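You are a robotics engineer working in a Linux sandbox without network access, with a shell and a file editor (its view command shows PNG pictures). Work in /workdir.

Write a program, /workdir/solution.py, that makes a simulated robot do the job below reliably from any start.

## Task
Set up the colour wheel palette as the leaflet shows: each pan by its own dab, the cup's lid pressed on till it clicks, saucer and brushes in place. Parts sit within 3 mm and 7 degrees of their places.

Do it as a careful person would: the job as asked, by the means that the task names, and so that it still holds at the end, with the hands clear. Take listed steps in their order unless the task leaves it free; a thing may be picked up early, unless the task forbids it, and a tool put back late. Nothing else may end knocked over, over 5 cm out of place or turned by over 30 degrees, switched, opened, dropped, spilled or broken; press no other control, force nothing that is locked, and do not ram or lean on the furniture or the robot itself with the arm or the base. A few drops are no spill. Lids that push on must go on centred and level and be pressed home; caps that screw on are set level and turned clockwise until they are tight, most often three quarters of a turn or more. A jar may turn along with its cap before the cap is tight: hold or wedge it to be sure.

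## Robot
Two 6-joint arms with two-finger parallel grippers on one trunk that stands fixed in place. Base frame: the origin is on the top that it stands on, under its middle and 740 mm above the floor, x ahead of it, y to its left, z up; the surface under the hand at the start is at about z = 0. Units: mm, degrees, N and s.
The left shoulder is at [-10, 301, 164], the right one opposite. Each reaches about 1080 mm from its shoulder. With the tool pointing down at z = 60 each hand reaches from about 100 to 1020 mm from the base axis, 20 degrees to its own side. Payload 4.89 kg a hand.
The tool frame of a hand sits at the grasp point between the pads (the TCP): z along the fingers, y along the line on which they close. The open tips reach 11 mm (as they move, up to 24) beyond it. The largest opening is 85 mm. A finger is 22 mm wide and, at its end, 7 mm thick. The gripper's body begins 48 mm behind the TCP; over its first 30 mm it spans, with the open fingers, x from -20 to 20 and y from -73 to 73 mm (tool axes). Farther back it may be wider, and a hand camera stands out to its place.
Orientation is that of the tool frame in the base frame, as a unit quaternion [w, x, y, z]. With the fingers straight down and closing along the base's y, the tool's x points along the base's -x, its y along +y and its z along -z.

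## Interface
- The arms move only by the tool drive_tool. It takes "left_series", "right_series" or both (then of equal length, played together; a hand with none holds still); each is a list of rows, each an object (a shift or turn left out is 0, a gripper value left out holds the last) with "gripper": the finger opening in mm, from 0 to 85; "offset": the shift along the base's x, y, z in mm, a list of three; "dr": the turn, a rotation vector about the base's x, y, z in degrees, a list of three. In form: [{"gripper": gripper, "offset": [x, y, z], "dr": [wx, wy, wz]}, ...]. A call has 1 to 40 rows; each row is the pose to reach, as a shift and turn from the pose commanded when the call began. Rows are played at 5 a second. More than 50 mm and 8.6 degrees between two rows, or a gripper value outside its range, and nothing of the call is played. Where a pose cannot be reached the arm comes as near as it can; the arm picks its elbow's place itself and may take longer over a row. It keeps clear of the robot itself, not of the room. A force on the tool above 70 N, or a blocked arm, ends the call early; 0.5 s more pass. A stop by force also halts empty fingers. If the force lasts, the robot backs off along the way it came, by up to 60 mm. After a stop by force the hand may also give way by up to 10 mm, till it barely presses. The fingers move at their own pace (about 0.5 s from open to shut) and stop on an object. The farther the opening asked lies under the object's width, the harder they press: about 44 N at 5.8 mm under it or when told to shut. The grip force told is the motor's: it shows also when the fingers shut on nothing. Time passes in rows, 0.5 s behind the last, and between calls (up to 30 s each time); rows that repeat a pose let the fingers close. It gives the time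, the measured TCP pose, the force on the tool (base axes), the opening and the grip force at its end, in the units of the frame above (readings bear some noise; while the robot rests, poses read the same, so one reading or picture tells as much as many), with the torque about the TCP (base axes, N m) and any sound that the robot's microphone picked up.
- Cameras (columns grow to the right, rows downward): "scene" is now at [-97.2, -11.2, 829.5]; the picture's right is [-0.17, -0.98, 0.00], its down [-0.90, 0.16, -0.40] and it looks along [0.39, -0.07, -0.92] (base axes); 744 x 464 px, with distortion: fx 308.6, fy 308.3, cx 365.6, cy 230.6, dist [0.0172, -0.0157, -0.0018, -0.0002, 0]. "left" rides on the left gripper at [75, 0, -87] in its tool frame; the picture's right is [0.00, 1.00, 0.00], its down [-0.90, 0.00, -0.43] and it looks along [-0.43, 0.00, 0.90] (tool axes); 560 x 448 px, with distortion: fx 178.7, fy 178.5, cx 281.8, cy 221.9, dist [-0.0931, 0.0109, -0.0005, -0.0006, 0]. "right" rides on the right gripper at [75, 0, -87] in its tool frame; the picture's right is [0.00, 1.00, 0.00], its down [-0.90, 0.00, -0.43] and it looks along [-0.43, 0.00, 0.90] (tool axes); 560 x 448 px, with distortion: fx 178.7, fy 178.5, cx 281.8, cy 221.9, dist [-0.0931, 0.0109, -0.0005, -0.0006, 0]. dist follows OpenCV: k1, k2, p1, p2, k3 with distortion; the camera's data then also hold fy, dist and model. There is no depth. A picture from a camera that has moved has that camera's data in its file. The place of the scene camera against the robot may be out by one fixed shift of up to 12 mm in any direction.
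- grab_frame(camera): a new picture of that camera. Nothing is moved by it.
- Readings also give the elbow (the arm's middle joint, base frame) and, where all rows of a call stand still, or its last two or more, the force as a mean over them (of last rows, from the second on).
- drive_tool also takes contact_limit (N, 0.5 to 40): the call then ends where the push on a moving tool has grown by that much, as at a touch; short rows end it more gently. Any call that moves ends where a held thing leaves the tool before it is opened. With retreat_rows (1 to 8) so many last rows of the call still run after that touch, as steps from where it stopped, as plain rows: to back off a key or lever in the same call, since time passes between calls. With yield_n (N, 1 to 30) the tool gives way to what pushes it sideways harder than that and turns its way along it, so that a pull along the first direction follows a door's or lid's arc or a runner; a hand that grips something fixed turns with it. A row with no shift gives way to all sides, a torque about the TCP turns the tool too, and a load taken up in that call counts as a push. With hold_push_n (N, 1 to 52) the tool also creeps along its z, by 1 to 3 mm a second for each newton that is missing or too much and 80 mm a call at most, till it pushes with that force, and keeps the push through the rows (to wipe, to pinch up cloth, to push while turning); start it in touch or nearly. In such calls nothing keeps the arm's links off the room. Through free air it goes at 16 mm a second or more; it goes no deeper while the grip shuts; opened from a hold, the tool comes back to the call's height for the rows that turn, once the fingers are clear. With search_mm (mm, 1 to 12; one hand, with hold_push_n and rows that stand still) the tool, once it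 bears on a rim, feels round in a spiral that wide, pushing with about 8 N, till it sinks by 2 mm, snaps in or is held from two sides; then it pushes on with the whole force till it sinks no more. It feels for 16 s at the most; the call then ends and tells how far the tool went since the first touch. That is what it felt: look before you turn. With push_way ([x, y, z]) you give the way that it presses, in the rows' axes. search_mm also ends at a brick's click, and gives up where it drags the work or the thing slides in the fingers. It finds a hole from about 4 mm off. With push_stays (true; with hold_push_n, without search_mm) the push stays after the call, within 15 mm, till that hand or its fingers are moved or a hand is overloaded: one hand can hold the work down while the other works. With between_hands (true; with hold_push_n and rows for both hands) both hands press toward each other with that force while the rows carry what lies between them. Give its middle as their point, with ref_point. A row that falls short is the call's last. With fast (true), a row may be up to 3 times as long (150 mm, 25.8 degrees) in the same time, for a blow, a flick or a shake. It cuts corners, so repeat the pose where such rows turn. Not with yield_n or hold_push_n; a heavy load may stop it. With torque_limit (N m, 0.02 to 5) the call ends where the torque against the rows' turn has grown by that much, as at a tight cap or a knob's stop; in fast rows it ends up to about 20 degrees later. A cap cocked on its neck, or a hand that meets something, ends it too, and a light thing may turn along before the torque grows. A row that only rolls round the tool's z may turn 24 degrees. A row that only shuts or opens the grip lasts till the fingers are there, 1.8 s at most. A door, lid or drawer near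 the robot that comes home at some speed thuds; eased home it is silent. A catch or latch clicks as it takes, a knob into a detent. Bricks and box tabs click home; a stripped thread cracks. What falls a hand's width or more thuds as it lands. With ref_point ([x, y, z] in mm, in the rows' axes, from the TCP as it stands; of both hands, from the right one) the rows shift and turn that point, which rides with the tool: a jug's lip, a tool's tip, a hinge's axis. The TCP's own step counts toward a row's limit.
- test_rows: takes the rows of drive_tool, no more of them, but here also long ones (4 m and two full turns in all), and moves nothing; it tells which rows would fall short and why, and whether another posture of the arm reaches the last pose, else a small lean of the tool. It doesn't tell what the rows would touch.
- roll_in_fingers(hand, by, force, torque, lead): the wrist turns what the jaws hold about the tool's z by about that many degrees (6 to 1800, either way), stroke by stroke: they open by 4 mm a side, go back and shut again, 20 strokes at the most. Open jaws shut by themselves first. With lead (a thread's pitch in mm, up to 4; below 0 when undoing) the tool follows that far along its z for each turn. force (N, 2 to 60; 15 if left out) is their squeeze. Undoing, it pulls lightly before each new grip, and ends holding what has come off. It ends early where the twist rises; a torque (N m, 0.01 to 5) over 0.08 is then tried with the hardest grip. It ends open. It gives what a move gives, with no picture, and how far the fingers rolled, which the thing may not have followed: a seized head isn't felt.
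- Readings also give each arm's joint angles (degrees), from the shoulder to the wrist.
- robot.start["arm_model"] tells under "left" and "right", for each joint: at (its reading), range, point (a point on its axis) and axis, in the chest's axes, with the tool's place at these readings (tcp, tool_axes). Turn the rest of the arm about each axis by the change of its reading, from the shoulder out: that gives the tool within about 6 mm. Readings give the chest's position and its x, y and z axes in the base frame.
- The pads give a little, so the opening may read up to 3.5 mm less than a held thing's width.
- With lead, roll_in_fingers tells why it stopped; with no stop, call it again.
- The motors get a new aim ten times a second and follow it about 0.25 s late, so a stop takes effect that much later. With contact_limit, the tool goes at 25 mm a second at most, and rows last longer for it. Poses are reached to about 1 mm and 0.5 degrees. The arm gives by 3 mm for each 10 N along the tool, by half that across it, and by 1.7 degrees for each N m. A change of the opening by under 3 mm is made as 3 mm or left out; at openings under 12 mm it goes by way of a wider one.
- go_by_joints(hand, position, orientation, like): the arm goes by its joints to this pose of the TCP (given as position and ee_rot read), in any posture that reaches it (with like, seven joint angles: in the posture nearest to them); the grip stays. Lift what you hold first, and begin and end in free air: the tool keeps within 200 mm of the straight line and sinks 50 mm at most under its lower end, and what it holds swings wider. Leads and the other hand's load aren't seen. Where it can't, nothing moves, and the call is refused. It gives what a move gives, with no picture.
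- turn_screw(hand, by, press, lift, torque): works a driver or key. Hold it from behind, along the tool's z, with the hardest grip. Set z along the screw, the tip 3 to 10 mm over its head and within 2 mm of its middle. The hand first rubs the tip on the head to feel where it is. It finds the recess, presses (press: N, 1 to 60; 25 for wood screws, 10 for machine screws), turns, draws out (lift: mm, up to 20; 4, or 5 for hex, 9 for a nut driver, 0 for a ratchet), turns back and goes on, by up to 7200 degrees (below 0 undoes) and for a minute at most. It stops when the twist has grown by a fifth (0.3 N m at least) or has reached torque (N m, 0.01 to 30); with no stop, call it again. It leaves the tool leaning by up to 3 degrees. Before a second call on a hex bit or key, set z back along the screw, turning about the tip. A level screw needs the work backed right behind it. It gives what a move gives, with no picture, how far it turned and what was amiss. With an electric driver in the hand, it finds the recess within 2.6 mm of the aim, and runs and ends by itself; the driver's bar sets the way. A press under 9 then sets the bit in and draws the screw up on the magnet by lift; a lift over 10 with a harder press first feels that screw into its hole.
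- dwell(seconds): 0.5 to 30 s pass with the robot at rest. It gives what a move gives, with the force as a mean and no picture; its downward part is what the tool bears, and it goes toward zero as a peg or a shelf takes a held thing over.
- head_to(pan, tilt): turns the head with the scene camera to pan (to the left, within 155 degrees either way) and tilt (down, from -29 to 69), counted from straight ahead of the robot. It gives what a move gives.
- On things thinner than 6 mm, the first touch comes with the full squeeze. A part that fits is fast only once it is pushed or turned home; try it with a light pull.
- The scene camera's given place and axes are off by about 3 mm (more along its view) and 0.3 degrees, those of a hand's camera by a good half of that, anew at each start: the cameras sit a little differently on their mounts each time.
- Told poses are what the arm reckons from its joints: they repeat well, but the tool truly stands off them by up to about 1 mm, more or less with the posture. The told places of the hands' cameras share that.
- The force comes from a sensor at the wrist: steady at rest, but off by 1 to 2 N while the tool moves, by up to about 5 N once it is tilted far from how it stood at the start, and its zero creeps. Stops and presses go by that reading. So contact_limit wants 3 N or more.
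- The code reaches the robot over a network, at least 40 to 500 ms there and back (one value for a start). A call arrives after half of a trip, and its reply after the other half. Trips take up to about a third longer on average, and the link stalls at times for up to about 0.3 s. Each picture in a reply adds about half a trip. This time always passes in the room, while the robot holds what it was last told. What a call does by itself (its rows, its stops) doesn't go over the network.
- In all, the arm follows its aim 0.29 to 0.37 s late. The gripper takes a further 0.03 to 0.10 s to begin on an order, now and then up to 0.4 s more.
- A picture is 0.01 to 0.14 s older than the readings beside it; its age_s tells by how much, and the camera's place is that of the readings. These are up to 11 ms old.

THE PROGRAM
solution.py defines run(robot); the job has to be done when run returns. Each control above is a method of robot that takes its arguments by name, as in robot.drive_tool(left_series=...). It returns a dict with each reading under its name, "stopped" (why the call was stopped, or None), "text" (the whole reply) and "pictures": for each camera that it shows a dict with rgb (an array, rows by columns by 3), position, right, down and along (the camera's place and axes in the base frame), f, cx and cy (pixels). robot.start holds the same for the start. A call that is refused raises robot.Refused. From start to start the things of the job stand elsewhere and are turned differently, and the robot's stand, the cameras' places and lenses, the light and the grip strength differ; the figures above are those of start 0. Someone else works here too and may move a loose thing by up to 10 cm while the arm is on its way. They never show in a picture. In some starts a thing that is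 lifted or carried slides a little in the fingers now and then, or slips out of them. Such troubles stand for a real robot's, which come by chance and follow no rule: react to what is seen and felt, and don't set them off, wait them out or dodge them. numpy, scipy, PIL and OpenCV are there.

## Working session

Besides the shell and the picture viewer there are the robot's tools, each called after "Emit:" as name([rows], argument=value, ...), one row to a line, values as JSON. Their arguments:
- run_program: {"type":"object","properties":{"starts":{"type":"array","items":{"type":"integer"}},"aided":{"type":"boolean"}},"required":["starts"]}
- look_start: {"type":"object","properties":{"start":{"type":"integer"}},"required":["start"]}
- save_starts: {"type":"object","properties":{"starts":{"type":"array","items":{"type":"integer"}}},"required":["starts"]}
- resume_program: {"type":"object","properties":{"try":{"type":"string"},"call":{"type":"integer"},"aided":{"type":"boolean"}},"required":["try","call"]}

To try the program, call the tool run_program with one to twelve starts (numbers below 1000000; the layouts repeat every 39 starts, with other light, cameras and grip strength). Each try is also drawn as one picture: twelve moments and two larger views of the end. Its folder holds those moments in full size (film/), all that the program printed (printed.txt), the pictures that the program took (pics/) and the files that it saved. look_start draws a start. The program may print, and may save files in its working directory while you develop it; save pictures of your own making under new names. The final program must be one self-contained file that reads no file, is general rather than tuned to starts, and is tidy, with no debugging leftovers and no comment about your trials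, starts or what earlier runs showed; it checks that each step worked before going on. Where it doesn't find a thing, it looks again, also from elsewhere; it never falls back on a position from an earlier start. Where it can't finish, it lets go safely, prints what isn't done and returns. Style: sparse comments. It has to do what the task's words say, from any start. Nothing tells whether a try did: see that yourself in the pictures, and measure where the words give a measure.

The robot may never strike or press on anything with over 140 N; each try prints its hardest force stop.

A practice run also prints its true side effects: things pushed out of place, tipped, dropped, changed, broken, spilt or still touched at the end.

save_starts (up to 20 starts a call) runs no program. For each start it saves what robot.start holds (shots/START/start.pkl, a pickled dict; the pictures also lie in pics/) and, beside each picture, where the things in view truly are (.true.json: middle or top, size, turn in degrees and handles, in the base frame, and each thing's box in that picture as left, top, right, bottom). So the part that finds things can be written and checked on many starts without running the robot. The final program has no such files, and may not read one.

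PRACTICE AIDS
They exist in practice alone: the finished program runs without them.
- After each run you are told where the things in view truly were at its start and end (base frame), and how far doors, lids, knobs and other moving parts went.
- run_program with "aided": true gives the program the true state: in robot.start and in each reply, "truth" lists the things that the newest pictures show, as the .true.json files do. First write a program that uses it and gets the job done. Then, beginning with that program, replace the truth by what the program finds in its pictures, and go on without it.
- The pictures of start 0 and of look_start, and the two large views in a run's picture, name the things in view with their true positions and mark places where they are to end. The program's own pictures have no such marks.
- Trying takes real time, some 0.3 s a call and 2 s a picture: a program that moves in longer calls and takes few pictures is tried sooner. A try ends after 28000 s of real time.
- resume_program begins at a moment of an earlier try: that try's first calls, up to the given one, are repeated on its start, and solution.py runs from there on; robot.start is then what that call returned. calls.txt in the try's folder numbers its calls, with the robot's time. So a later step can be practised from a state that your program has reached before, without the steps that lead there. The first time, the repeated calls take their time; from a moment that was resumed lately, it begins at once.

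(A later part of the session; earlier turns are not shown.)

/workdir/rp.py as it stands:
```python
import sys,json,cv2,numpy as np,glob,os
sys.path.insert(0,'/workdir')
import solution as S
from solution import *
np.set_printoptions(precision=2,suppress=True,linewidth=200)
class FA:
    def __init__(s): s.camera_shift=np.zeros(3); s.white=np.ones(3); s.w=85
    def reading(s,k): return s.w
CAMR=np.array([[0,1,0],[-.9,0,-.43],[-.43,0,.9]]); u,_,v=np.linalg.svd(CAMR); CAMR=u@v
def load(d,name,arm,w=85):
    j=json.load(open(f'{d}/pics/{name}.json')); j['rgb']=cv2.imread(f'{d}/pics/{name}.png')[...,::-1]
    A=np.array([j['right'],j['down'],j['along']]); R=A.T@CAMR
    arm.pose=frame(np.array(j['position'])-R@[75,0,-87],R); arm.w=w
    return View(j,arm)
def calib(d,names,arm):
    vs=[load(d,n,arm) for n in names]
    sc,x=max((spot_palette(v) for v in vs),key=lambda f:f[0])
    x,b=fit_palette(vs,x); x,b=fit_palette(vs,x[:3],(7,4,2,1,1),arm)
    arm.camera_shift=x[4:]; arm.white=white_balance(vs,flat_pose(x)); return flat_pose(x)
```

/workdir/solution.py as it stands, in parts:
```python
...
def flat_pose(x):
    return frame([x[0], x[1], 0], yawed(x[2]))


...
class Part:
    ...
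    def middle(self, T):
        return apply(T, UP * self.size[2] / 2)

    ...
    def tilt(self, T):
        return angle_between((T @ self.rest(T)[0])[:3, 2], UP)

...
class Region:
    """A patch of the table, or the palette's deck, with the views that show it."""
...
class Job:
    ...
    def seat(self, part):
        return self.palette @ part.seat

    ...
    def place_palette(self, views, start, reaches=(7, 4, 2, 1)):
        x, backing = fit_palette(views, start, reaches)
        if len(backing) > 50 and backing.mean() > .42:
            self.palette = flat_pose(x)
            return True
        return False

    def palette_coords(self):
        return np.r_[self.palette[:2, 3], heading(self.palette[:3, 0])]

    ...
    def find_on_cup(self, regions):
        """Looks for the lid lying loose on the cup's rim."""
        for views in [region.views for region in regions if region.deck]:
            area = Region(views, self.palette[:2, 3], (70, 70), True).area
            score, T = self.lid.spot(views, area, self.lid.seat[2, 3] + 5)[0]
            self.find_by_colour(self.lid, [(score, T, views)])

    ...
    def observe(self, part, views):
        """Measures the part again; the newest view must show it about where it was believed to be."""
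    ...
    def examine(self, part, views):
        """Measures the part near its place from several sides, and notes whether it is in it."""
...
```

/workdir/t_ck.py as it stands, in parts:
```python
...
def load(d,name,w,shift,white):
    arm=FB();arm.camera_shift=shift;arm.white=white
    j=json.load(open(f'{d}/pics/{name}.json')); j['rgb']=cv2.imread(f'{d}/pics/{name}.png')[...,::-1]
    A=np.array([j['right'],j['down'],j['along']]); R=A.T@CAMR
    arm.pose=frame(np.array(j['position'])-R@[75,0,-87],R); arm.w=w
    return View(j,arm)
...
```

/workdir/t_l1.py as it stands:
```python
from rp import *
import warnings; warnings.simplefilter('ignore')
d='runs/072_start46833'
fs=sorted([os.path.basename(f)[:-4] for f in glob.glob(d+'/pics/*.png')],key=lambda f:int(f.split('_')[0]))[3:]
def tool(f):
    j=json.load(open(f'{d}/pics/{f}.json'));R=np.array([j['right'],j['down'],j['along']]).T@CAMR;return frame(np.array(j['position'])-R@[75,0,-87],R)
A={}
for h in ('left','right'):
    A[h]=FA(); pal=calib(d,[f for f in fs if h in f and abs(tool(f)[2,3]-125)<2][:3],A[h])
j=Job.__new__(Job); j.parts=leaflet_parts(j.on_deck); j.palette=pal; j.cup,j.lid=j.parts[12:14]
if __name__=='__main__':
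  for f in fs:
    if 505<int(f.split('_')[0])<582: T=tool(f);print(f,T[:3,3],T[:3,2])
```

```bash
cd /workdir && cat solution.py | sed -n 1000,1420p
```

```text
        return self.job.state['stopped']

    def off(self, T):
        return norm(self.pose[:3, 3] - T[:3, 3]), norm(rotvec(self.pose[:3, :3] @ T[:3, :3].T))

    def reaches(self, poses):
        poses = poses[np.unique(np.linspace(0, len(poses) - 1, 30).round().astype(int))]
        try:
            reply = self.robot.test_rows(**{self.name + '_series': self.rows(poses)})
        except self.robot.Refused:
            return False
        return 'fall short' not in reply['text']

    @staticmethod
    def sample(corners, step, turn=7.5):
        """Poses along straight legs through the corners, at most step and turn apart."""
        path = []
        for a, b in zip(corners, corners[1:]):
            d = b - a
            lean = max(norm(a[4:]), norm(b[4:]))
            count = max(norm(d[:3]) / step, np.hypot(d[3], norm(d[4:])) * (1 + lean / 300) / turn)
            if count > .02:
                path.append(np.linspace(a, b, int(count) + 2)[1:])
        return [tool_pose(leg) for leg in path or [corners[-1][None]]]

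    def routes(self, a, b):
        """Ever more roundabout ways from a to b, as lists of corners."""
        def lifted(q, z, straight):
            back = UP if straight else -tool_pose(q)[:3, 2]
            return np.r_[q[:3] + back * max(z - q[2], 0) / max(back[2], .5), q[3:]]

        yield [a, b]
        heights = [z for z in (80, 120, 160, 200, 250, 310) if z > min(a[2], b[2]) + 10] or [0]
        for z in heights:
            yield [a, lifted(b, z, False), b]
            yield [a, lifted(a, z, False), b]
            for straight in (False, True):
                yield [a, lifted(a, z, straight), lifted(b, z, straight), b]
        rng = np.random.default_rng(0)
        for k in range(260):
            ends = [lifted(q, q[2] + rng.uniform(0, 40 + k), rng.random() < .4) for q in (a, b)]
            hub = ends[0] + rng.uniform(0, 1, 6) * (ends[1] - ends[0])
            hub[:3] = rng.uniform(250, 470), hub[1] + rng.normal() * (30 + k / 3), rng.uniform(80, 130 + k)
            hub[4:] *= rng.random()
            yield [a, ends[0], hub, ends[1], b]

    def plan(self, goal, width, margin=14.):
        """Routes to the goal, best first; near its ends a route may be as tight as they are."""
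        a, b = self.coords(self.pose), self.coords(goal)
        blocks = self.job.blocks()
        ends = self.clearance(tool_pose([a, b]), blocks, width)
        found, good = [], 0
        for corners in self.routes(a, b):
            path = np.concatenate(self.sample(corners, 14., 7.5))
            gone = np.cumsum(np.r_[0, norm(np.diff(path[:, :3, 3], axis=0))])
            wanted = np.minimum(margin, np.minimum(ends[0] - 1 + gone / 5, ends[1] - 1 + (gone[-1] - gone) / 5))
            lack = max((wanted - self.clearance(path, blocks, width)).max(), 0)
            if lack < margin - 4:
                effort = sum(len(leg) + 1 for leg in self.sample(corners, 45.))
                found.append((effort + 10 * lack, len(found), corners))
                good += lack == 0
                if good >= (1 if len(corners) < 5 else 4):
                    break
        return [corners for _, _, corners in sorted(found)]

    def travel(self, goal, width=None):
        """Goes round all known obstacles to the goal, and brings the fingers to width on the way."""
        if width is not None and width < self.width - 10:
            self.fingers(width)
        for corners in self.plan(goal, self.width if width is None else max(width, self.width))[:5]:
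            legs = self.sample(corners, 36. if len(self.load) else 46.)
            if self.reaches(np.concatenate(legs)):
                break
        else:
            raise NoWay('no clear way')
        poses = []
        for leg in legs:
            if len(leg) > 1:
                last = self.coords(leg[-2]) * .3 + self.coords(leg[-1]) * .7
                leg = np.insert(leg, -1, tool_pose(last), 0)
            poses += list(leg)
        while poses:
            count, start = 0, self.pose[:3, :3]
            while count < min(len(poses), 40) and norm(rotvec(poses[count][:3, :3] @ start.T)) < 165:
                count += 1
            stopped = self.drive(self.rows(poses[:count], width))
            self.width = self.width if width is None else width
            if stopped or self.off(poses[count - 1])[0] > 6:
                raise Trouble(stopped or 'the hand fell short on its way')
            poses = poses[count:]

    def line(self, goal, step=15., width=None, **options):
        """A straight move; returns why it was stopped, if it was."""
        poses = self.sample([self.coords(self.pose), self.coords(goal)], step, 5.)[0]
        stopped = self.drive(self.rows(poses, width), **options)
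        self.width = self.width if width is None else width
        return stopped

    def settle(self, goal):
        for _ in range(2):
            shift, turn = self.off(goal)
            if shift > .8 or turn > .6:
                self.line(goal)

    def fingers(self, width):
        self.drive([{'gripper': float(min(width, 85))}] * 2)
        self.asked, self.width = width, max(width, self.reading('opening'))

    def take(self, part, grip):
        """Notes that the part is held, with the tool at the pose grip in its frame."""
        self.held, self.grip = part, grip
        self.load = np.c_[apply(inverse(grip), part.balls[:, :3]), part.balls[:, 3]]

    def holds(self):
        return self.held is not None and self.reading('opening') > (self.asked + self.width) / 2

    def check_hold(self):
        if not self.holds():
            raise Trouble('it slipped out of the fingers')

    def let_go(self, width):
        if not self.held.lost:
            self.held.found(self.pose @ inverse(self.grip), [])
        self.held, self.load = None, np.zeros((0, 4))
        self.fingers(width)

    def look(self):
        reply = self.robot.grab_frame(camera=self.name)
        self.job.listen(reply)
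        return View(reply['pictures'][self.name], self)


# ---------------------------------------------------------------- the job

def back(T, distance):
    return T @ frame(-distance * UP)


class Region:
    """A patch of the table, or the palette's deck, with the views that show it."""

    def __init__(self, views, middle, half, deck):
        self.views, self.middle, self.half, self.deck = views, middle, half, deck
        self.ground = PALETTE_TOP - 3 if deck else MAT - 2

    def area(self, step):
        return [middle + np.arange(-half, half, step) for middle, half in zip(self.middle, self.half)]


class Job:
    def __init__(self, robot):
        self.robot, self.state = robot, robot.start
        self.arms = [Arm(self, 'left', 1), Arm(self, 'right', -1)]
        self.parts = leaflet_parts(self.on_deck)
        self.cup, self.lid = (next(part for part in self.parts if part.name == name) for name in ('cup', 'lid'))
        self.palette, self.middle_y, self.surveys, self.clicked = None, 0., 0, False
        self.holders = []

    def listen(self, reply):
        if self.cup.done and re.search('heard:.*(snap|click)', reply['text']):
            self.clicked = True

    # ------------------------------------------------------------ the room

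    def furniture_distance(self, p):
        """Distance to the leaflet behind the palette, the back wall, the side panel and the table."""
        x, y, z = p[..., 0], p[..., 1] - self.middle_y, p[..., 2]
        leaflet = np.max([(440 + .55 * z - x) * .87, z - 285, abs(y) - 310], 0)
        return np.min([leaflet, 700 - x, np.max([545 - y, z - 240, 190 - x], 0), z], 0)

    def deck(self):
        return [block(apply(self.palette, (x, 0, 0)), PALETTE_TOP, radius)
                for x, radius in ((0, 110), (-136, 31), (95, 45))]

    def blocks(self, skip=None, deck=True):
        found = [block(apply(self.palette, (123.6, y, 0)), SOCKET_TOP, 13) for y in (-33.1, 33.1)]
        if not self.surveys:
            found += [block((300, self.middle_y + y), 150, 0, (170, 150)) for y in (-330, 330)]
        for part in self.parts:
            if part is not skip and part.pose is not None and all(part is not arm.held for arm in self.arms):
                found += part.blocks()
                if part.lost and isinstance(part, Brush):
                    found.append(block(self.seat(part)[:3, 3], 150, 10))
        return found + self.holders + self.deck() * deck

    def on_deck(self, p):
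        return block_distance(p * [1, 1, 0], self.deck()) < 0

    def sunk(self, part, T):
        """How deep the part would reach into the table or the palette at that pose."""
        return (WELL_FLOOR if self.on_deck(part.middle(T)) else 0) - 1 - part.lowest(T)

    def grounded(self, part, T):
        return shifted(T, max(self.sunk(part, T), 0) * UP)

    def plausible(self, part, T):
        return self.sunk(part, T) < 5 and not part.doubted(T)

    def seat(self, part):
        return self.palette @ part.seat

    def rise(self):
        """Lifts hands that start low, perhaps behind the leaflet, straight up."""
        for arm in self.arms:
            if arm.pose[2, 3] < 335 and arm.line(shifted(arm.pose, (340 - arm.pose[2, 3]) * UP), 30):
                raise Trouble('the hand cannot rise')

    def park(self, arm):
        goal = tool_pose([370, self.middle_y + arm.side * 400, 220, 90 * arm.side, 0, 0])
        if arm.off(goal)[0] > 5:
            arm.travel(goal, None if arm.held else 85.)

    # ------------------------------------------------------------ finding things

    def place_palette(self, views, start, reaches=(7, 4, 2, 1)):
        x, backing = fit_palette(views, start, reaches)
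        if len(backing) > 50 and backing.mean() > .42:
            self.palette = flat_pose(x)
            return True
        return False

    def palette_coords(self):
        return np.r_[self.palette[:2, 3], heading(self.palette[:3, 0])]

    def find_palette(self):
        pictures = self.robot.start['pictures']
        views = [View(pictures['scene'])] + [View(pictures[arm.name], arm) for arm in self.arms]
        for pan, tilt in ((0, 66), (20, 60), (-20, 60), (None, None)):
            score, x = max((spot_palette(view) for view in views), key=lambda found: found[0])
            if score > .5:
                self.palette, self.middle_y = flat_pose(x), x[1]
                return
            if pan is not None:
                self.state = self.robot.head_to(pan=pan, tilt=tilt)
                views = [View(self.robot.grab_frame(camera='scene')['pictures']['scene'])]
        raise Trouble('the palette is not in sight')

    def track_palette(self, arm, view):
        """Updates the palette's pose from the view; returns False if that took a look from elsewhere."""
        if self.place_palette([view], self.palette_coords()):
            return True
        for variant in range(3):
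            score, x = spot_palette(view)
            if score > .5 and self.place_palette([view], x):
                return variant == 0
            arm.travel(shifted(self.lookout(arm, variant), 60 * UP))
            view = arm.look()
        raise Trouble('the palette is not in sight')

    def lookout(self, arm, variant=0):
        x, y, yaw = ((375, 250, 0), (400, 330, -25), (350, 160, 30), (400, 480, 60))[variant]
        return tool_pose([x, self.middle_y + arm.side * y, 220, yaw * arm.side, 0, 0])

    def circle_palette(self, arm):
        """Views of the palette from three sides, as far as the arm gets there."""
        views = []
        tall = self.surveys and any((part.done or part.lost) and isinstance(part, Brush) for part in self.parts)
        for yaw in arm.side * np.array([60, -30, -120]):
            place = self.palette[:3, 3] + yawed(yaw)[:, 0] * 60 + UP * (205 if tall else 125)
            try:
                arm.travel(tool_pose([*place, yaw, 0, 0]), 85.)
                views.append(arm.look())
            except NoWay:
                continue
        return views

    def calibrate(self, arm):
        """Learns from the palette where the hand's camera really sits and what its colour cast is."""
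        views = self.circle_palette(arm)
        starts = [self.palette_coords()] + [x for score, x in map(spot_palette, views) if score > .5]
        for start in starts if len(views) > 1 else ():
            x, backing = fit_palette(views, start, (12, 9, 7, 4, 2, 1, 1), arm)
            if backing.mean() > .55 and norm(x[4:]) < 16:
                self.palette, self.middle_y = flat_pose(x), x[1]
                arm.camera_shift, arm.calibrated = x[4:], True
                arm.white = white_balance(views, self.palette)
                return
        self.palette = flat_pose(starts[-1])
        raise Trouble(f'the {arm.name} camera does not show the palette clearly')

    def overlook(self, arm, variant, with_deck):
        """Looks at the arm's side of the table, and perhaps the palette's deck; leaves the arm parked."""
        self.park(arm.other)
        arm.travel(self.lookout(arm, variant), 85.)
        views, regions, outer = [arm.look()], [], variant == 3
        if not arm.calibrated:
            self.calibrate(arm)
        elif not outer:
            self.track_palette(arm, views[0])
        if self.surveys and with_deck:
            regions.append(Region(self.circle_palette(arm), self.palette[:2, 3], (175, 175), True))
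        self.park(arm)
        views.append(arm.look())
        regions.append(Region(views, (315, self.middle_y + arm.side * (600 if outer else 260)), (255, 300), False))
        if self.surveys:  # the corner beside the leaflet
            regions.append(Region(views, (610, self.middle_y + arm.side * 460), (70, 150), False))
        return [region for region in regions if region.views]

    def survey(self, arms, variant=0):
        """Looks over those arms' sides for the lost parts and for the loose ones believed to be there."""
        regions = [region for arm in arms for region in self.overlook(arm, variant, arm is arms[0])]
        self.surveys += 1
        wanted = [part for part in self.parts
                  if not part.done and (part.lost or (variant == 0 and self.arms_for(part)[0] in arms))]
        for part in wanted:
            part.lost = True
        for part in wanted:
            if not isinstance(part, Pan):
                self.find_by_colour(part, self.candidates(regions, part.spot, 6))
        if self.lid.lost and self.lid in wanted and self.cup.done:
            self.find_on_cup(regions)
        self.find_pans([part for part in wanted if isinstance(part, Pan)], regions)
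        for part in wanted:
            if part.lost:
                self.find_fallen(part, regions)

    def candidates(self, regions, spot, count):
        """The best places from spot in each region at which a lost part could be, as (score, pose, views)."""
        known = STAND + [b for part in self.parts if not part.lost for b in part.blocks()]
        for region in regions:
            found = []
            for score, T in sorted(spot(region.views, region.area, region.ground), key=lambda f: -f[0]):
                p = apply(T, 8 * UP) * [1, 1, 0]
                inside = block_distance(p, self.deck())
                if (block_distance(p, known) > 4 and self.furniture_distance(p + 10 * UP - [25, 0, 0]) > 5
                        and (inside < 12 if region.deck else inside > 4)):
                    found.append((score, T, region.views))
            yield from found[:count]

    def find_by_colour(self, part, candidates):
        for score, T, views in sorted(candidates, key=lambda f: -f[0]):
            if score > .55:
                T, backing = part.measure(views, T)
                if np.nanmax(np.r_[backing, 0]) > .35 and part.coloured(views, T) > .45 and self.plausible(part, T):
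                    return part.found(self.grounded(part, T), views)

    def find_on_cup(self, regions):
        """Looks for the lid lying loose on the cup's rim."""
        for views in [region.views for region in regions if region.deck]:
            area = Region(views, self.palette[:2, 3], (70, 70), True).area
            score, T = self.lid.spot(views, area, self.lid.seat[2, 3] + 5)[0]
            self.find_by_colour(self.lid, [(score, T, views)])

    def find_pans(self, pans, regions):
        def spot(views, area, ground):
            tops = spot_rectangles(views, *area(1.25), ground + 17, (16, 10))
            return [(score, shifted(T, -17 * UP)) for score, T in tops]

        if not pans:
            return
        found, costs = [], []
        for score, start, views in self.candidates(regions, spot, 14):
            T, backing = pans[0].measure(views, start)
            middle, looks = pans[0].middle(T), pans[0].looks(views, T)
            doubt = (5 * max(1.4 - score - np.nan_to_num(backing).max(), 0)
                     + max(abs(middle[2] - start[2, 3] - 8) - 6, 0) / 2)
            new = all(norm(middle - pans[0].middle(other)) > 14 for other, _ in found)
            if new and pans[0].upright(T):
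                found.append((self.grounded(pans[0], T), views))
                costs.append([pan.unlike(looks, T) + doubt if self.plausible(pan, T) else 9 for pan in pans])
        costs = np.vstack(costs + [np.full((len(pans), len(pans)), 4.)])
        for k, n in zip(*linear_sum_assignment(costs)):
            if k < len(found):
                pans[n].found(*found[k])

    def find_fallen(self, part, regions, least=1.3):
        for score, T, views in self.candidates(regions, part.spot_fallen, 4):
            T, backing = part.measure(views, T)
            if part.coloured(views, T) > .5 and self.plausible(part, T):
                rating = score / 2 + mean_backing(backing) + part.coloured(views, T) / 2
                part.hunches.append((rating, self.grounded(part, T), views))
        part.follow_hunch(least)

    def find_beside(self, pan, view):
        """Searches a close view for a clear sight of the pan near where it was believed to be."""
        before, middle = pan.pose, pan.middle(pan.pose)
        regions = [Region([view], middle[:2], (55, 55), self.on_deck(middle))]
        self.find_pans([pan], regions)
        if pan.lost:
            self.find_fallen(pan, regions, 1.5)
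        if pan.lost or not pan.measure([view], pan.pose)[1][0] > .5:
            pan.pose, pan.lost, pan.hunches = before, True, []

    def arms_for(self, part):
        """Both arms, the one on the part's side first."""
        left = part.pose is None or part.pose[1, 3] > self.middle_y
        return self.arms if left else self.arms[::-1]

    def search(self, part):
        for variant in range(4):
            self.survey(self.arms_for(part)[:1] if variant == 0 else self.arms, variant)
            if part.lost and variant == 0 and isinstance(part, Brush):
                before = part.pose
                self.inspect(part)
                part.pose = before if part.lost else part.pose
            if not part.lost:
                return
            part.misses = part.misses[:len(part.misses) * (variant == 0)]
        part.follow_hunch(1.15)
        if part.lost:
            raise NoWay('not found')

    def look_across(self, arm, part, *tools):
        """A view of the part from another side than those from which the camera sees it at these tool poses."""
        middle = part.middle(part.pose)
        yaw, top = arm.coords(tools[-1])[3], middle[2] + part.rest(part.pose)[1][2] / 2
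        turn, ahead, aside, up = (a.ravel() for a in np.meshgrid(
            range(-120, 121, 30), (-20, 30, 80), (-60, 0, 60), (65, 115)))
        turned = yawed(yaw + turn)
        poses = frame(middle * [1, 1, 0] + (turned @ np.c_[ahead, aside, top + up][..., None])[..., 0], turned @ DOWN)
        rays = (poses @ CAMERA)[:, :3] - middle
        apart = np.min([angle_between(rays, (tool @ CAMERA)[:3] - middle) for tool in tools], 0)
        slant = angle_between(rays, UP)
        cost = (np.maximum(45 - apart, 0) / 8 + abs(turn) / 90 + norm(rays) / 60
                + np.maximum(slant - 30, 0) / 8 + np.maximum(part.least_slant - slant, 0))
        room = arm.clearance(poses, self.blocks(), max(arm.width, 40))
        for k in [k for k in np.argsort(cost) if room[k] > 12][:4]:
            try:
                arm.travel(poses[k], max(arm.width, 40))
                return [arm.look()]
            except NoWay:
```

```bash
cd /workdir && cat solution.py | sed -n 1420,1830p
```

```text
            except NoWay:
                continue
        return []

    def observe(self, part, views):
        """Measures the part again; the newest view must show it about where it was believed to be."""
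        T, backing = part.measure(views, part.pose)
        own = [view for view in views if view.arm is views[-1].arm]
        if len(own) < len(views) and not backing[-1] > .5:  # the two arms reckon their places a little differently
            alone = part.measure(own, T)
            T, backing = alone if alone[1][-1] > .5 else (T, backing)
        colour = max(part.coloured(views[-1:], T), part.coloured(part.views + views, T) * (backing[-1] > .42))
        if not (backing[-1] > .33 and colour > .5 and self.sunk(part, T) < 6):
            part.missed()
            if isinstance(part, Pan):
                self.find_beside(part, views[-1])
            raise Trouble('it is not where it was')
        part.pose = self.grounded(part, T)

    def look_closely(self, part):
        """Measures the part again from two sides, close by."""
        arm, views = self.arms_for(part)[0], []
        self.park(arm.other)
        for _ in range(2):
            views += self.look_across(arm, part, arm.pose)
        if views:
            self.observe(part, views if len(views) > 1 else part.views + views)
            part.found(part.pose, views)

    # ------------------------------------------------------------ choosing a grip

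    def seat_poses(self, arm, part, grip, width):
        """The tool poses that put the held part in its place, as (room, pose)."""
        poses = self.seat(part) @ frame(R=yawed(np.array(part.seat_turns, float))) @ grip
        blocks = self.blocks(part, deck=False)
        room = np.min([arm.clearance(T, blocks, width + 5, np.zeros((0, 4)))
                       for T in (poses, shifted(poses, (part.depth + 25) * UP))], 0)
        return list(zip(room, poses))

    def options(self, arm, part, level, direct):
        """The best few (grip, width, opening) for that arm; direct ones can also set the part in its place."""
        cost, grips, widths, openings, exact = part.grips(level)
        tools, blocks = part.pose @ grips, self.blocks(part, deck=False)
        room, lowest = np.zeros((2, len(tools)))
        for opening in np.unique(openings):
            k = openings == opening
            room[k] = np.min([arm.clearance(back(tools[k], d), blocks, opening) for d in (0, part.above)], 0)
            tips = cuboid((-11, 11), (-opening / 2 - 3, opening / 2 + 3), [fingertip(widths[k][0] - 2)])
            lowest[k] = (tools[k, 2, :3] @ tips.T).min(1) + tools[k, 2, 3]
        floor = PALETTE_TOP if self.on_deck(part.pose[:3, 3]) else 0 if part.tilt(part.pose) < 5 else MAT - 1
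        turn = norm(rotvec(tools[:, :3, :3] @ arm.pose[:3, :3].T))
        cost = cost + np.maximum(7 - room, 0) / 1.5 + turn / 70 + 1.2 * (lowest < MAT + .5)
        for grip in part.tried_grips:
            cost += 2.5 * ((abs(grips[:, :3, 1] @ grip[:3, 1]) > .99) & (norm((grips - grip)[:, :3, 3]) < 4))
        possible = (room > (1.5 if level else 3.5)) & (lowest > floor + .5) & (exact | (not direct))
        found = []
        for k in [k for k in np.argsort(cost) if possible[k]][:150]:
            seat_room = max(r for r, _ in self.seat_poses(arm, part, grips[k], widths[k])) if direct else 7
            if seat_room > 1.5:
                found.append((cost[k] + max(7 - seat_room, 0) / 1.5, k))
                if len(found) == 8:
                    break
        return [(grips[k], widths[k], openings[k]) for _, k in sorted(found)[:3]]

    def grip_choices(self, part):
        """Yields (arm, grip, width, opening, direct), the most promising first."""
        near, far = self.arms_for(part)
        for arm, level, direct in ((near, 0, True), (near, 1, True), (near, 2, False), (near, 1, False),
                                   (far, 0, True), (far, 1, True), (near, 3, False), (far, 2, False)):
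            self.park(arm.other)
            for option in self.options(arm, part, level, direct):
                yield (arm, *option, direct)
        part.lost = True
        raise NoWay('no grip can be reached')

    def reach_for(self, part):
        """Brings an open hand to just above the part."""
        for arm, grip, width, opening, direct in self.grip_choices(part):
            goal = part.pose @ grip
            try:
                arm.travel(back(goal, part.above), opening)
            except NoWay:
                continue
            if arm.reaches(np.array([back(goal, d) for d in np.linspace(part.above, 0, 4)])):
                return arm, grip, width, direct

    # ------------------------------------------------------------ handling

    def pick(self, part):
        """Takes the part up; returns the arm, and whether the grip will do to set the part in its place."""
        try:
            arm, grip, *_ = next(self.grip_choices(part))
        except NoWay:
            self.look_closely(part)
            arm, grip, *_ = next(self.grip_choices(part))
        views = self.look_across(arm, part, back(part.pose @ grip, part.above))
        if views:
            self.observe(part, part.views + views)
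        for _ in range(4):
            arm, grip, width, direct = self.reach_for(part)
            views.append(arm.look())
            self.observe(part, views if len(views) > 1 else part.views + views)
            shift, turn = arm.off(back(part.pose @ grip, part.above))
            if shift < 4 and turn < 6:
                break
        else:
            part.lost = True
            raise Trouble('the looks at it do not agree')
        part.views, goal = views, part.pose @ grip
        part.tried_grips.append(grip)
        arm.settle(back(goal, part.above - 4))
        arm.line(goal, 6, contact_limit=6)
        if arm.off(goal)[0] > 4.5:
            raise Trouble('the hand stopped short of the grip')
        arm.fingers(width - part.squeeze)
        if not width - part.squeeze + .7 < arm.reading('opening') < width + 3:
            opening = arm.reading('opening')
            part.missed()
            arm.fingers(max(opening, width) + 10)
            raise Trouble(f'the grip missed ({opening} mm)')
        grip = inverse(part.pose) @ arm.pose
        if isinstance(part, Brush):
            self.holders += part.holder()
        arm.take(part, grip)
        if arm.line(shifted(arm.pose, (part.depth + 22) * UP), 12):
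            raise Trouble('stopped while lifting')
        arm.check_hold()
        return arm, direct

    def carry_over(self, arm, part):
        """Brings the part over its place and returns the turn about its axis with which it is to go in."""
        seats = self.seat_poses(arm, part, arm.grip, arm.width)
        costs = [max(7 - room, 0) / 1.5 + abs(arm.coords(T)[3] - arm.coords(arm.pose)[3]) / 90 for room, T in seats]
        for k in [k for k in np.argsort(costs) if seats[k][0] > 1][:5]:
            try:
                arm.travel(shifted(seats[k][1], (part.depth + 22) * UP))
            except NoWay:
                continue
            if arm.reaches(np.array([shifted(seats[k][1], d * UP) for d in (20, 10, 0)])):
                return frame(R=yawed(part.seat_turns[k]))
        raise NoWay('its place cannot be reached with this grip')

    def measure_in_hand(self, arm, view):
        """Corrects the grip by where the picture shows the held part."""
        part, tool = arm.held, view.tool
        start = tool @ inverse(arm.grip)
        play, swivel, reaches = [4, .5, .7], [.5, 2, .5], NARROW
        if isinstance(part, Brush):
            if angle_between(start[:3, 2], -tool[:3, 2]) < 24:
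                return
            play, swivel, reaches = [.3, .3, .3], [.5, 8, .5], (10, *WIDE)

        def prior(T):
            shift = (part.middle(T) - part.middle(start)) @ tool[:3, :3]
            return np.r_[shift / play, rotvec(T[:3, :3] @ start[:3, :3].T) @ tool[:3, :3] / swivel]

        T, backing = part.fit([view], start, reaches, prior)
        if len(backing[0]) > 8 and backing[0].mean() > .45:
            arm.take(part, inverse(T) @ tool)

    def insert(self, arm, part):
        turn = self.carry_over(arm, part)
        view = arm.look()
        if not self.track_palette(arm, view):
            turn = self.carry_over(arm, part)
        for spiral in (4, 8):
            arm.check_hold()
            self.measure_in_hand(arm, view)
            goal = self.seat(part) @ turn @ arm.grip
            arm.settle(shifted(goal, (part.depth + 6) * UP))
            if self.lower(arm, part, goal, spiral):
                return
            arm.line(shifted(goal, (part.depth + 22) * UP))
            view = arm.look()
            self.place_palette([view], self.palette_coords())
        raise Trouble('it does not go in')

    def lower(self, arm, part, goal, spiral):
        """Lowers the held part by touch; where it bears on a rim, feels round for the way in."""
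        def is_in(slack):
            return arm.pose[2, 3] < goal[2, 3] + part.depth * slack or (part is self.lid and self.clicked)

        for force in part.pushes:
            arm.line(shifted(arm.pose, (goal[2, 3] - 4 - arm.pose[2, 3]) * UP), 1.5, contact_limit=force)
            arm.check_hold()
            if is_in(.55 if part is self.lid else .3):
                return True
        arm.drive([{'offset': [0, 0, 0]}] * 2, hold_push_n=8, search_mm=spiral, push_way=[0, 0, -1])
        return is_in(.55)

    def withdraw(self, arm, part):
        """Opens the fingers and backs away from the part; less widely and more slowly beside a neighbour."""
        tight = arm.clearance(arm.pose, self.blocks(part, deck=False), arm.width + 7, np.zeros((0, 4)))[0] < 3
        arm.let_go(arm.width + (4.5 if tight else 7))
        goal = back(arm.pose, part.above + 4)
        if tight or arm.line(goal, 12, contact_limit=15):
            arm.line(goal, 2.5, contact_limit=15)

    def press_lid(self, arm):
        """Presses on the lid with both fingertips, unless they feel it sitting cocked on the rim."""
        width = 32.
        top = apply(self.seat(self.lid), UP * (self.lid.size[2] + fingertip(width)))
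        goal = tool_pose([*top, arm.coords(arm.pose)[3], 0, 0])
        arm.line(shifted(goal, 16 * UP))
        arm.fingers(width)
        arm.line(shifted(goal, -4 * UP), 1.5, contact_limit=4)
        touch = arm.pose
        presses = ((18, 34), (24, 40)) if touch[2, 3] < goal[2, 3] + 5 else ()
        for depth, force in presses:
            arm.line(shifted(touch, -depth * UP), 1., contact_limit=force)
            arm.line(shifted(touch, 2 * UP))
            if self.clicked:
                break
        arm.line(shifted(goal, 20 * UP))
        arm.fingers(65)

    def set_aside(self, arm):
        """Puts the held part down on free table, as nearly upright as the hand can."""
        part, blocks = arm.held, self.blocks()
        yaw, lean = (a.ravel() for a in np.meshgrid(range(-180, 180, 30), range(-70, 71, 5)))
        lying = frame(R=yawed(yaw) @ rotation(np.outer(lean, [0, 1, 0])) @ DOWN) @ inverse(arm.grip)
        cost = np.array([part.awkward(T) for T in lying]) + abs(lean) / 20
        lying[:, :3, 3] = [-part.middle(T) * [1, 1, 0] - part.lowest(T) * UP + T[:3, 3] for T in lying]
        spots = [np.array([x, self.middle_y + arm.side * y, 0]) for x in (490, 540) for y in (430, 390)]
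        for spot in sorted(spots, key=lambda p: -min(block_distance(p, blocks), 70))[:3]:
            tools = shifted(lying, spot) @ arm.grip
            room = arm.clearance(shifted(tools, 7 * UP), blocks, arm.width + 7, np.zeros((0, 4)))
            total = cost + np.maximum(14 - room, 0) / 4 + norm(rotvec(tools[:, :3, :3] @ arm.pose[:3, :3].T)) / 90
            for k in [k for k in np.argsort(total) if room[k] > 3.5][:4]:
                try:
                    arm.travel(shifted(tools[k], 22 * UP))
                except NoWay:
                    continue
                arm.line(shifted(tools[k], -4 * UP), 1.5, contact_limit=4)
                if arm.pose[2, 3] > tools[k][2, 3] + 11:  # it has met another thing
                    arm.line(shifted(arm.pose, 25 * UP))
                    break
                self.withdraw(arm, part)
                part.pose = part.levelled(part.pose)
                part.pose = shifted(part.pose, (spot[2] - part.lowest(part.pose)) * UP)
                return
        raise Trouble('there is nowhere to put it down')

    def at_seat(self, part, view):
        """A quick check: does this one view agree closely with the part being in its place?"""
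        seat = self.seat(part)
        T, backing = part.fit([view], seat, NARROW, lambda T: np.r_[T[2, 3] - seat[2, 3], T[:2, 2] * 50] * 3)
        return (len(backing[0]) > 8 and backing[0].mean() > .5 and norm((T - seat)[:2, 3]) < part.play / 2
                and part.twist(T, seat) < 4 and part.recognised([view], T, seat))

    def on_rim(self, part, T):
        rise = (part.middle(T) - part.middle(self.seat(part)))[2]
        return part.tilt(T) > 11 or rise + part.tilt(T) / 5 > part.play + .3

    def may_be_cocked(self, part, views):
        """Whether the views can also be read as the part leaning on the rim of its well."""
        seat = self.seat(part)
        T, _ = part.fit(views, seat, WIDE, lambda T: np.r_[(part.middle(T) - part.middle(seat))[2] / 8, T[:2, 2] / .7])
        return self.on_rim(part, T)

    def examine(self, part, views):
        """Measures the part near its place from several sides, and notes whether it is in it."""
        seat = self.seat(part)
        T, backing = part.measure(views, seat)
        x, y, z = part.middle(T) - part.middle(seat)
        part.lost = not (np.nanmax(np.r_[backing, 0]) > .33 and part.recognised(views, T, seat) and z > -5)
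        part.done = (not part.lost and not self.on_rim(part, T) and norm([x, y, max(z, z / -2)]) < part.play
                     and part.twist(T, seat) < 7)
        part.pose, part.views = (seat if part.done or part.lost else T), list(views)

    def confirm(self, arm, part):
        """Checks from two sides, and in doubt from a third, that the part is in its place."""
        views = [arm.look()]
        for _ in range(2):
            part.pose = self.seat(part)
            views += self.look_across(arm, part, *(view.tool for view in views))
            self.place_palette(views, self.palette_coords())
            self.examine(part, views)
            if part.done and not (isinstance(part, Pan) and self.may_be_cocked(part, views)):
                return

    def inspect(self, part):
        """Checks the part's place from close by; one camera alone can't declare it gone or no longer in place."""
        was_done, part.pose = part.done, self.seat(part)
        for arm in self.arms_for(part):
            self.park(arm.other)
            if self.look_across(arm, part, arm.pose):
                self.confirm(arm, part)
                if part.done or not (part.lost or was_done):
                    return

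    def compare_pans(self, views):
        """Judges the paints in the wells against each other, and notes pans that are clearly in another's well."""
        pans = [part for part in self.parts if isinstance(part, Pan) and part.done]
        looks = [pan.looks(views, self.seat(pan)) for pan in pans]
        costs = np.array([[min(mismatch(seen, pan.paint, .27), 5) ** 2 for pan in pans] for seen in looks], ndmin=2)
        costs = np.where(np.eye(len(pans)), costs - 2, np.where(costs < 7, costs, 999))
        for well, k in zip(*linear_sum_assignment(costs)):
            if well != k:
                pans[k].found(self.seat(pans[well]), views)
                pans[k].done = False

    def review(self):
        """Looks all placed parts over once more."""
        arm = min(self.arms, key=lambda arm: norm((arm.pose - self.palette)[:2, 3]))
        self.park(arm.other)
        views = self.circle_palette(arm)
        if views:
            self.track_palette(arm, views[-1])
            self.place_palette(views, self.palette_coords())
            self.compare_pans(views)
        lid_on = self.clicked or (not self.lid.lost and norm((self.lid.pose - self.seat(self.lid))[:3, 3]) < 30)
        for part in self.parts:
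            covered = part is self.cup and lid_on
            if part.done and not covered and not any(self.at_seat(part, view) for view in views):
                self.inspect(part)

    def in_the_way(self, part):
        """Loose parts that lie where this one is to go."""
        points = apply(self.seat(part), part.balls[:, :3])
        return [other for other in self.parts if not (other is part or other.lost or other.done)
                and block_distance(points, other.blocks()).min() < 0]

    def place(self, part):
        """One try at bringing the part to its place, or a step nearer to it."""
        if part.lost:
            self.search(part)
        if part is not self.lid and norm(part.middle(part.pose) - part.middle(self.seat(part))) < 5:
            self.inspect(part)
        if part.done or part.lost:
            return
        for other in self.in_the_way(part):
            self.set_aside(self.pick(other)[0])
        arm, direct = self.pick(part)
        if not direct:
            return self.set_aside(arm)
        self.insert(arm, part)
        self.withdraw(arm, part)
        if part is self.lid:
            self.press_lid(arm)
        self.confirm(arm, part)
        if part is self.lid and not self.clicked:
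            part.done = False
            raise Trouble('it did not click')

    def put_down(self, arm):
        try:
            self.set_aside(arm)
        except Trouble:
            if arm.held:
                height = arm.held.lowest(arm.pose @ inverse(arm.grip))
                arm.line(shifted(arm.pose, -(height + 3) * UP), 6, contact_limit=5)
                self.withdraw(arm, arm.held)

    def recover(self):
        """After a failed step: puts down what is held and gets the fingers clear."""
        for arm in self.arms:
            try:
                if arm.holds():
                    self.put_down(arm)
                elif arm.held:
                    arm.held.lost = True
                    arm.let_go(arm.width + 7)
                if arm.pose[2, 3] < 110:
                    arm.line(back(arm.pose, 40), contact_limit=15)
            except Trouble as trouble:
                print(f'{arm.name} hand: {trouble}')

    def attempt(self, what, step, *args):
        """Runs the step; returns what went wrong in it, if anything did."""
        try:
            step(*args)
        except (Trouble, ValueError, IndexError, cv2.error) as trouble:
            print(f'{what}: {trouble}')
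            self.recover()
            return trouble

    def wants_work(self, part):
        return not part.done and (part is not self.lid or (self.cup.done and not self.clicked))

    def persist(self, part):
        """Keeps trying to place the part, unless it turns out twice that it cannot be found or reached."""
        dead_ends = 0
        for _ in range(7):
            if self.wants_work(part) and dead_ends < 2:
                dead_ends += isinstance(self.attempt(part.name, self.place, part), NoWay)

    def work(self):
        self.find_palette()
        self.rise()
        for variant in range(3):
            if not self.attempt('survey', self.survey, self.arms, variant):
                break
        for _ in range(3):
            for part in self.parts:
                self.persist(part)
            self.attempt('last look', self.review)
            if not any(self.wants_work(part) for part in self.parts):
                break
        for arm in self.arms:
            self.attempt(arm.name + ' hand', self.park, arm)


def run(robot):
    job = Job(robot)
    job.attempt('stopped', job.work)
    undone = [part.name for part in job.parts if not part.done]
    print('Not done: ' + ', '.join(undone) if undone else 'Everything is in its place.')
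```

```bash
cd /workdir && cp solution.py tmp/solution_v14.py && cp -r src tmp/src_v14 && cat > t_l3.py <<'E'
from t_l1 import *
L,R=A['left'],A['right'];p=j.lid
W=[load(d,n+'_left',L,65) for n in ('557','560','563')]
j.palette=flat_pose([325,-150,-88]);j.place_palette(W,j.palette_coords());seat=j.seat(p)
j.examine(p,W);print(p.done,p.lost,p.middle(p.pose)-p.middle(seat),p.tilt(p.pose))
v=load(d,'568_right',R,85)
try:
    j.observe(p,W+[v]);print('observed',p.middle(p.pose)-p.middle(seat),p.tilt(p.pose))
except Trouble as t: print('trouble',t)
V=[load(d,n+'_right',R,85) for n in ('574','577','580')]
j.place_palette(V,j.palette_coords());p.lost=True;p.misses=[]
j.find_on_cup([Region(V,j.palette[:2,3],(175,175),True)]);print(p.lost,p.middle(p.pose)-p.middle(j.seat(p)),p.tilt(p.pose))
E
python3 t_l3.py; cat chk.py | head -40
```

```text
False False [-4.17  1.66  4.77] 15.245577028191464
observed [-2.57  1.69  4.62] 15.011358722105125
False [-3.87  1.22  5.69] 12.603163135890888
import numpy as np, sys
order='blue orange black green pink grey red teal brown yellow purple beige'.split()
ang=dict(red=30,orange=60,yellow=90,grey=120,black=150,brown=180,beige=210,green=240,teal=270,blue=300,purple=330,pink=0)
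def chk(line):
    s,rest=line.split(':'); v=[list(map(float,g.split())) for g in rest.split(';')]
    px,py,yaw=v[0]; u=lambda a:np.array([np.cos(np.radians(a)),np.sin(np.radians(a))])
    c=np.array([px,py])+11.5*u(yaw)
    e=[np.hypot(*(np.array(p[:2])-c-72*u(yaw+ang[n]))) for n,p in zip(order,v[1:13])]
    a=[abs((p[2]-yaw-ang[n]+90)%180-90) for n,p in zip(order,v[1:13])]
    b=[np.hypot(*(np.array(p[:2])-c-123.6*u(yaw)-33.1*k*u(yaw+90))) for k,p in zip((1,-1),v[13:15])]
    print(s,'pan max %.1f mm %.0f deg; brushes %.1f %.1f; cup %.1f'%(max(e),max(a),*b,np.hypot(*(np.array(v[15][:2])-c))))
for l in sys.stdin:
    if l.strip(): chk(l)
```

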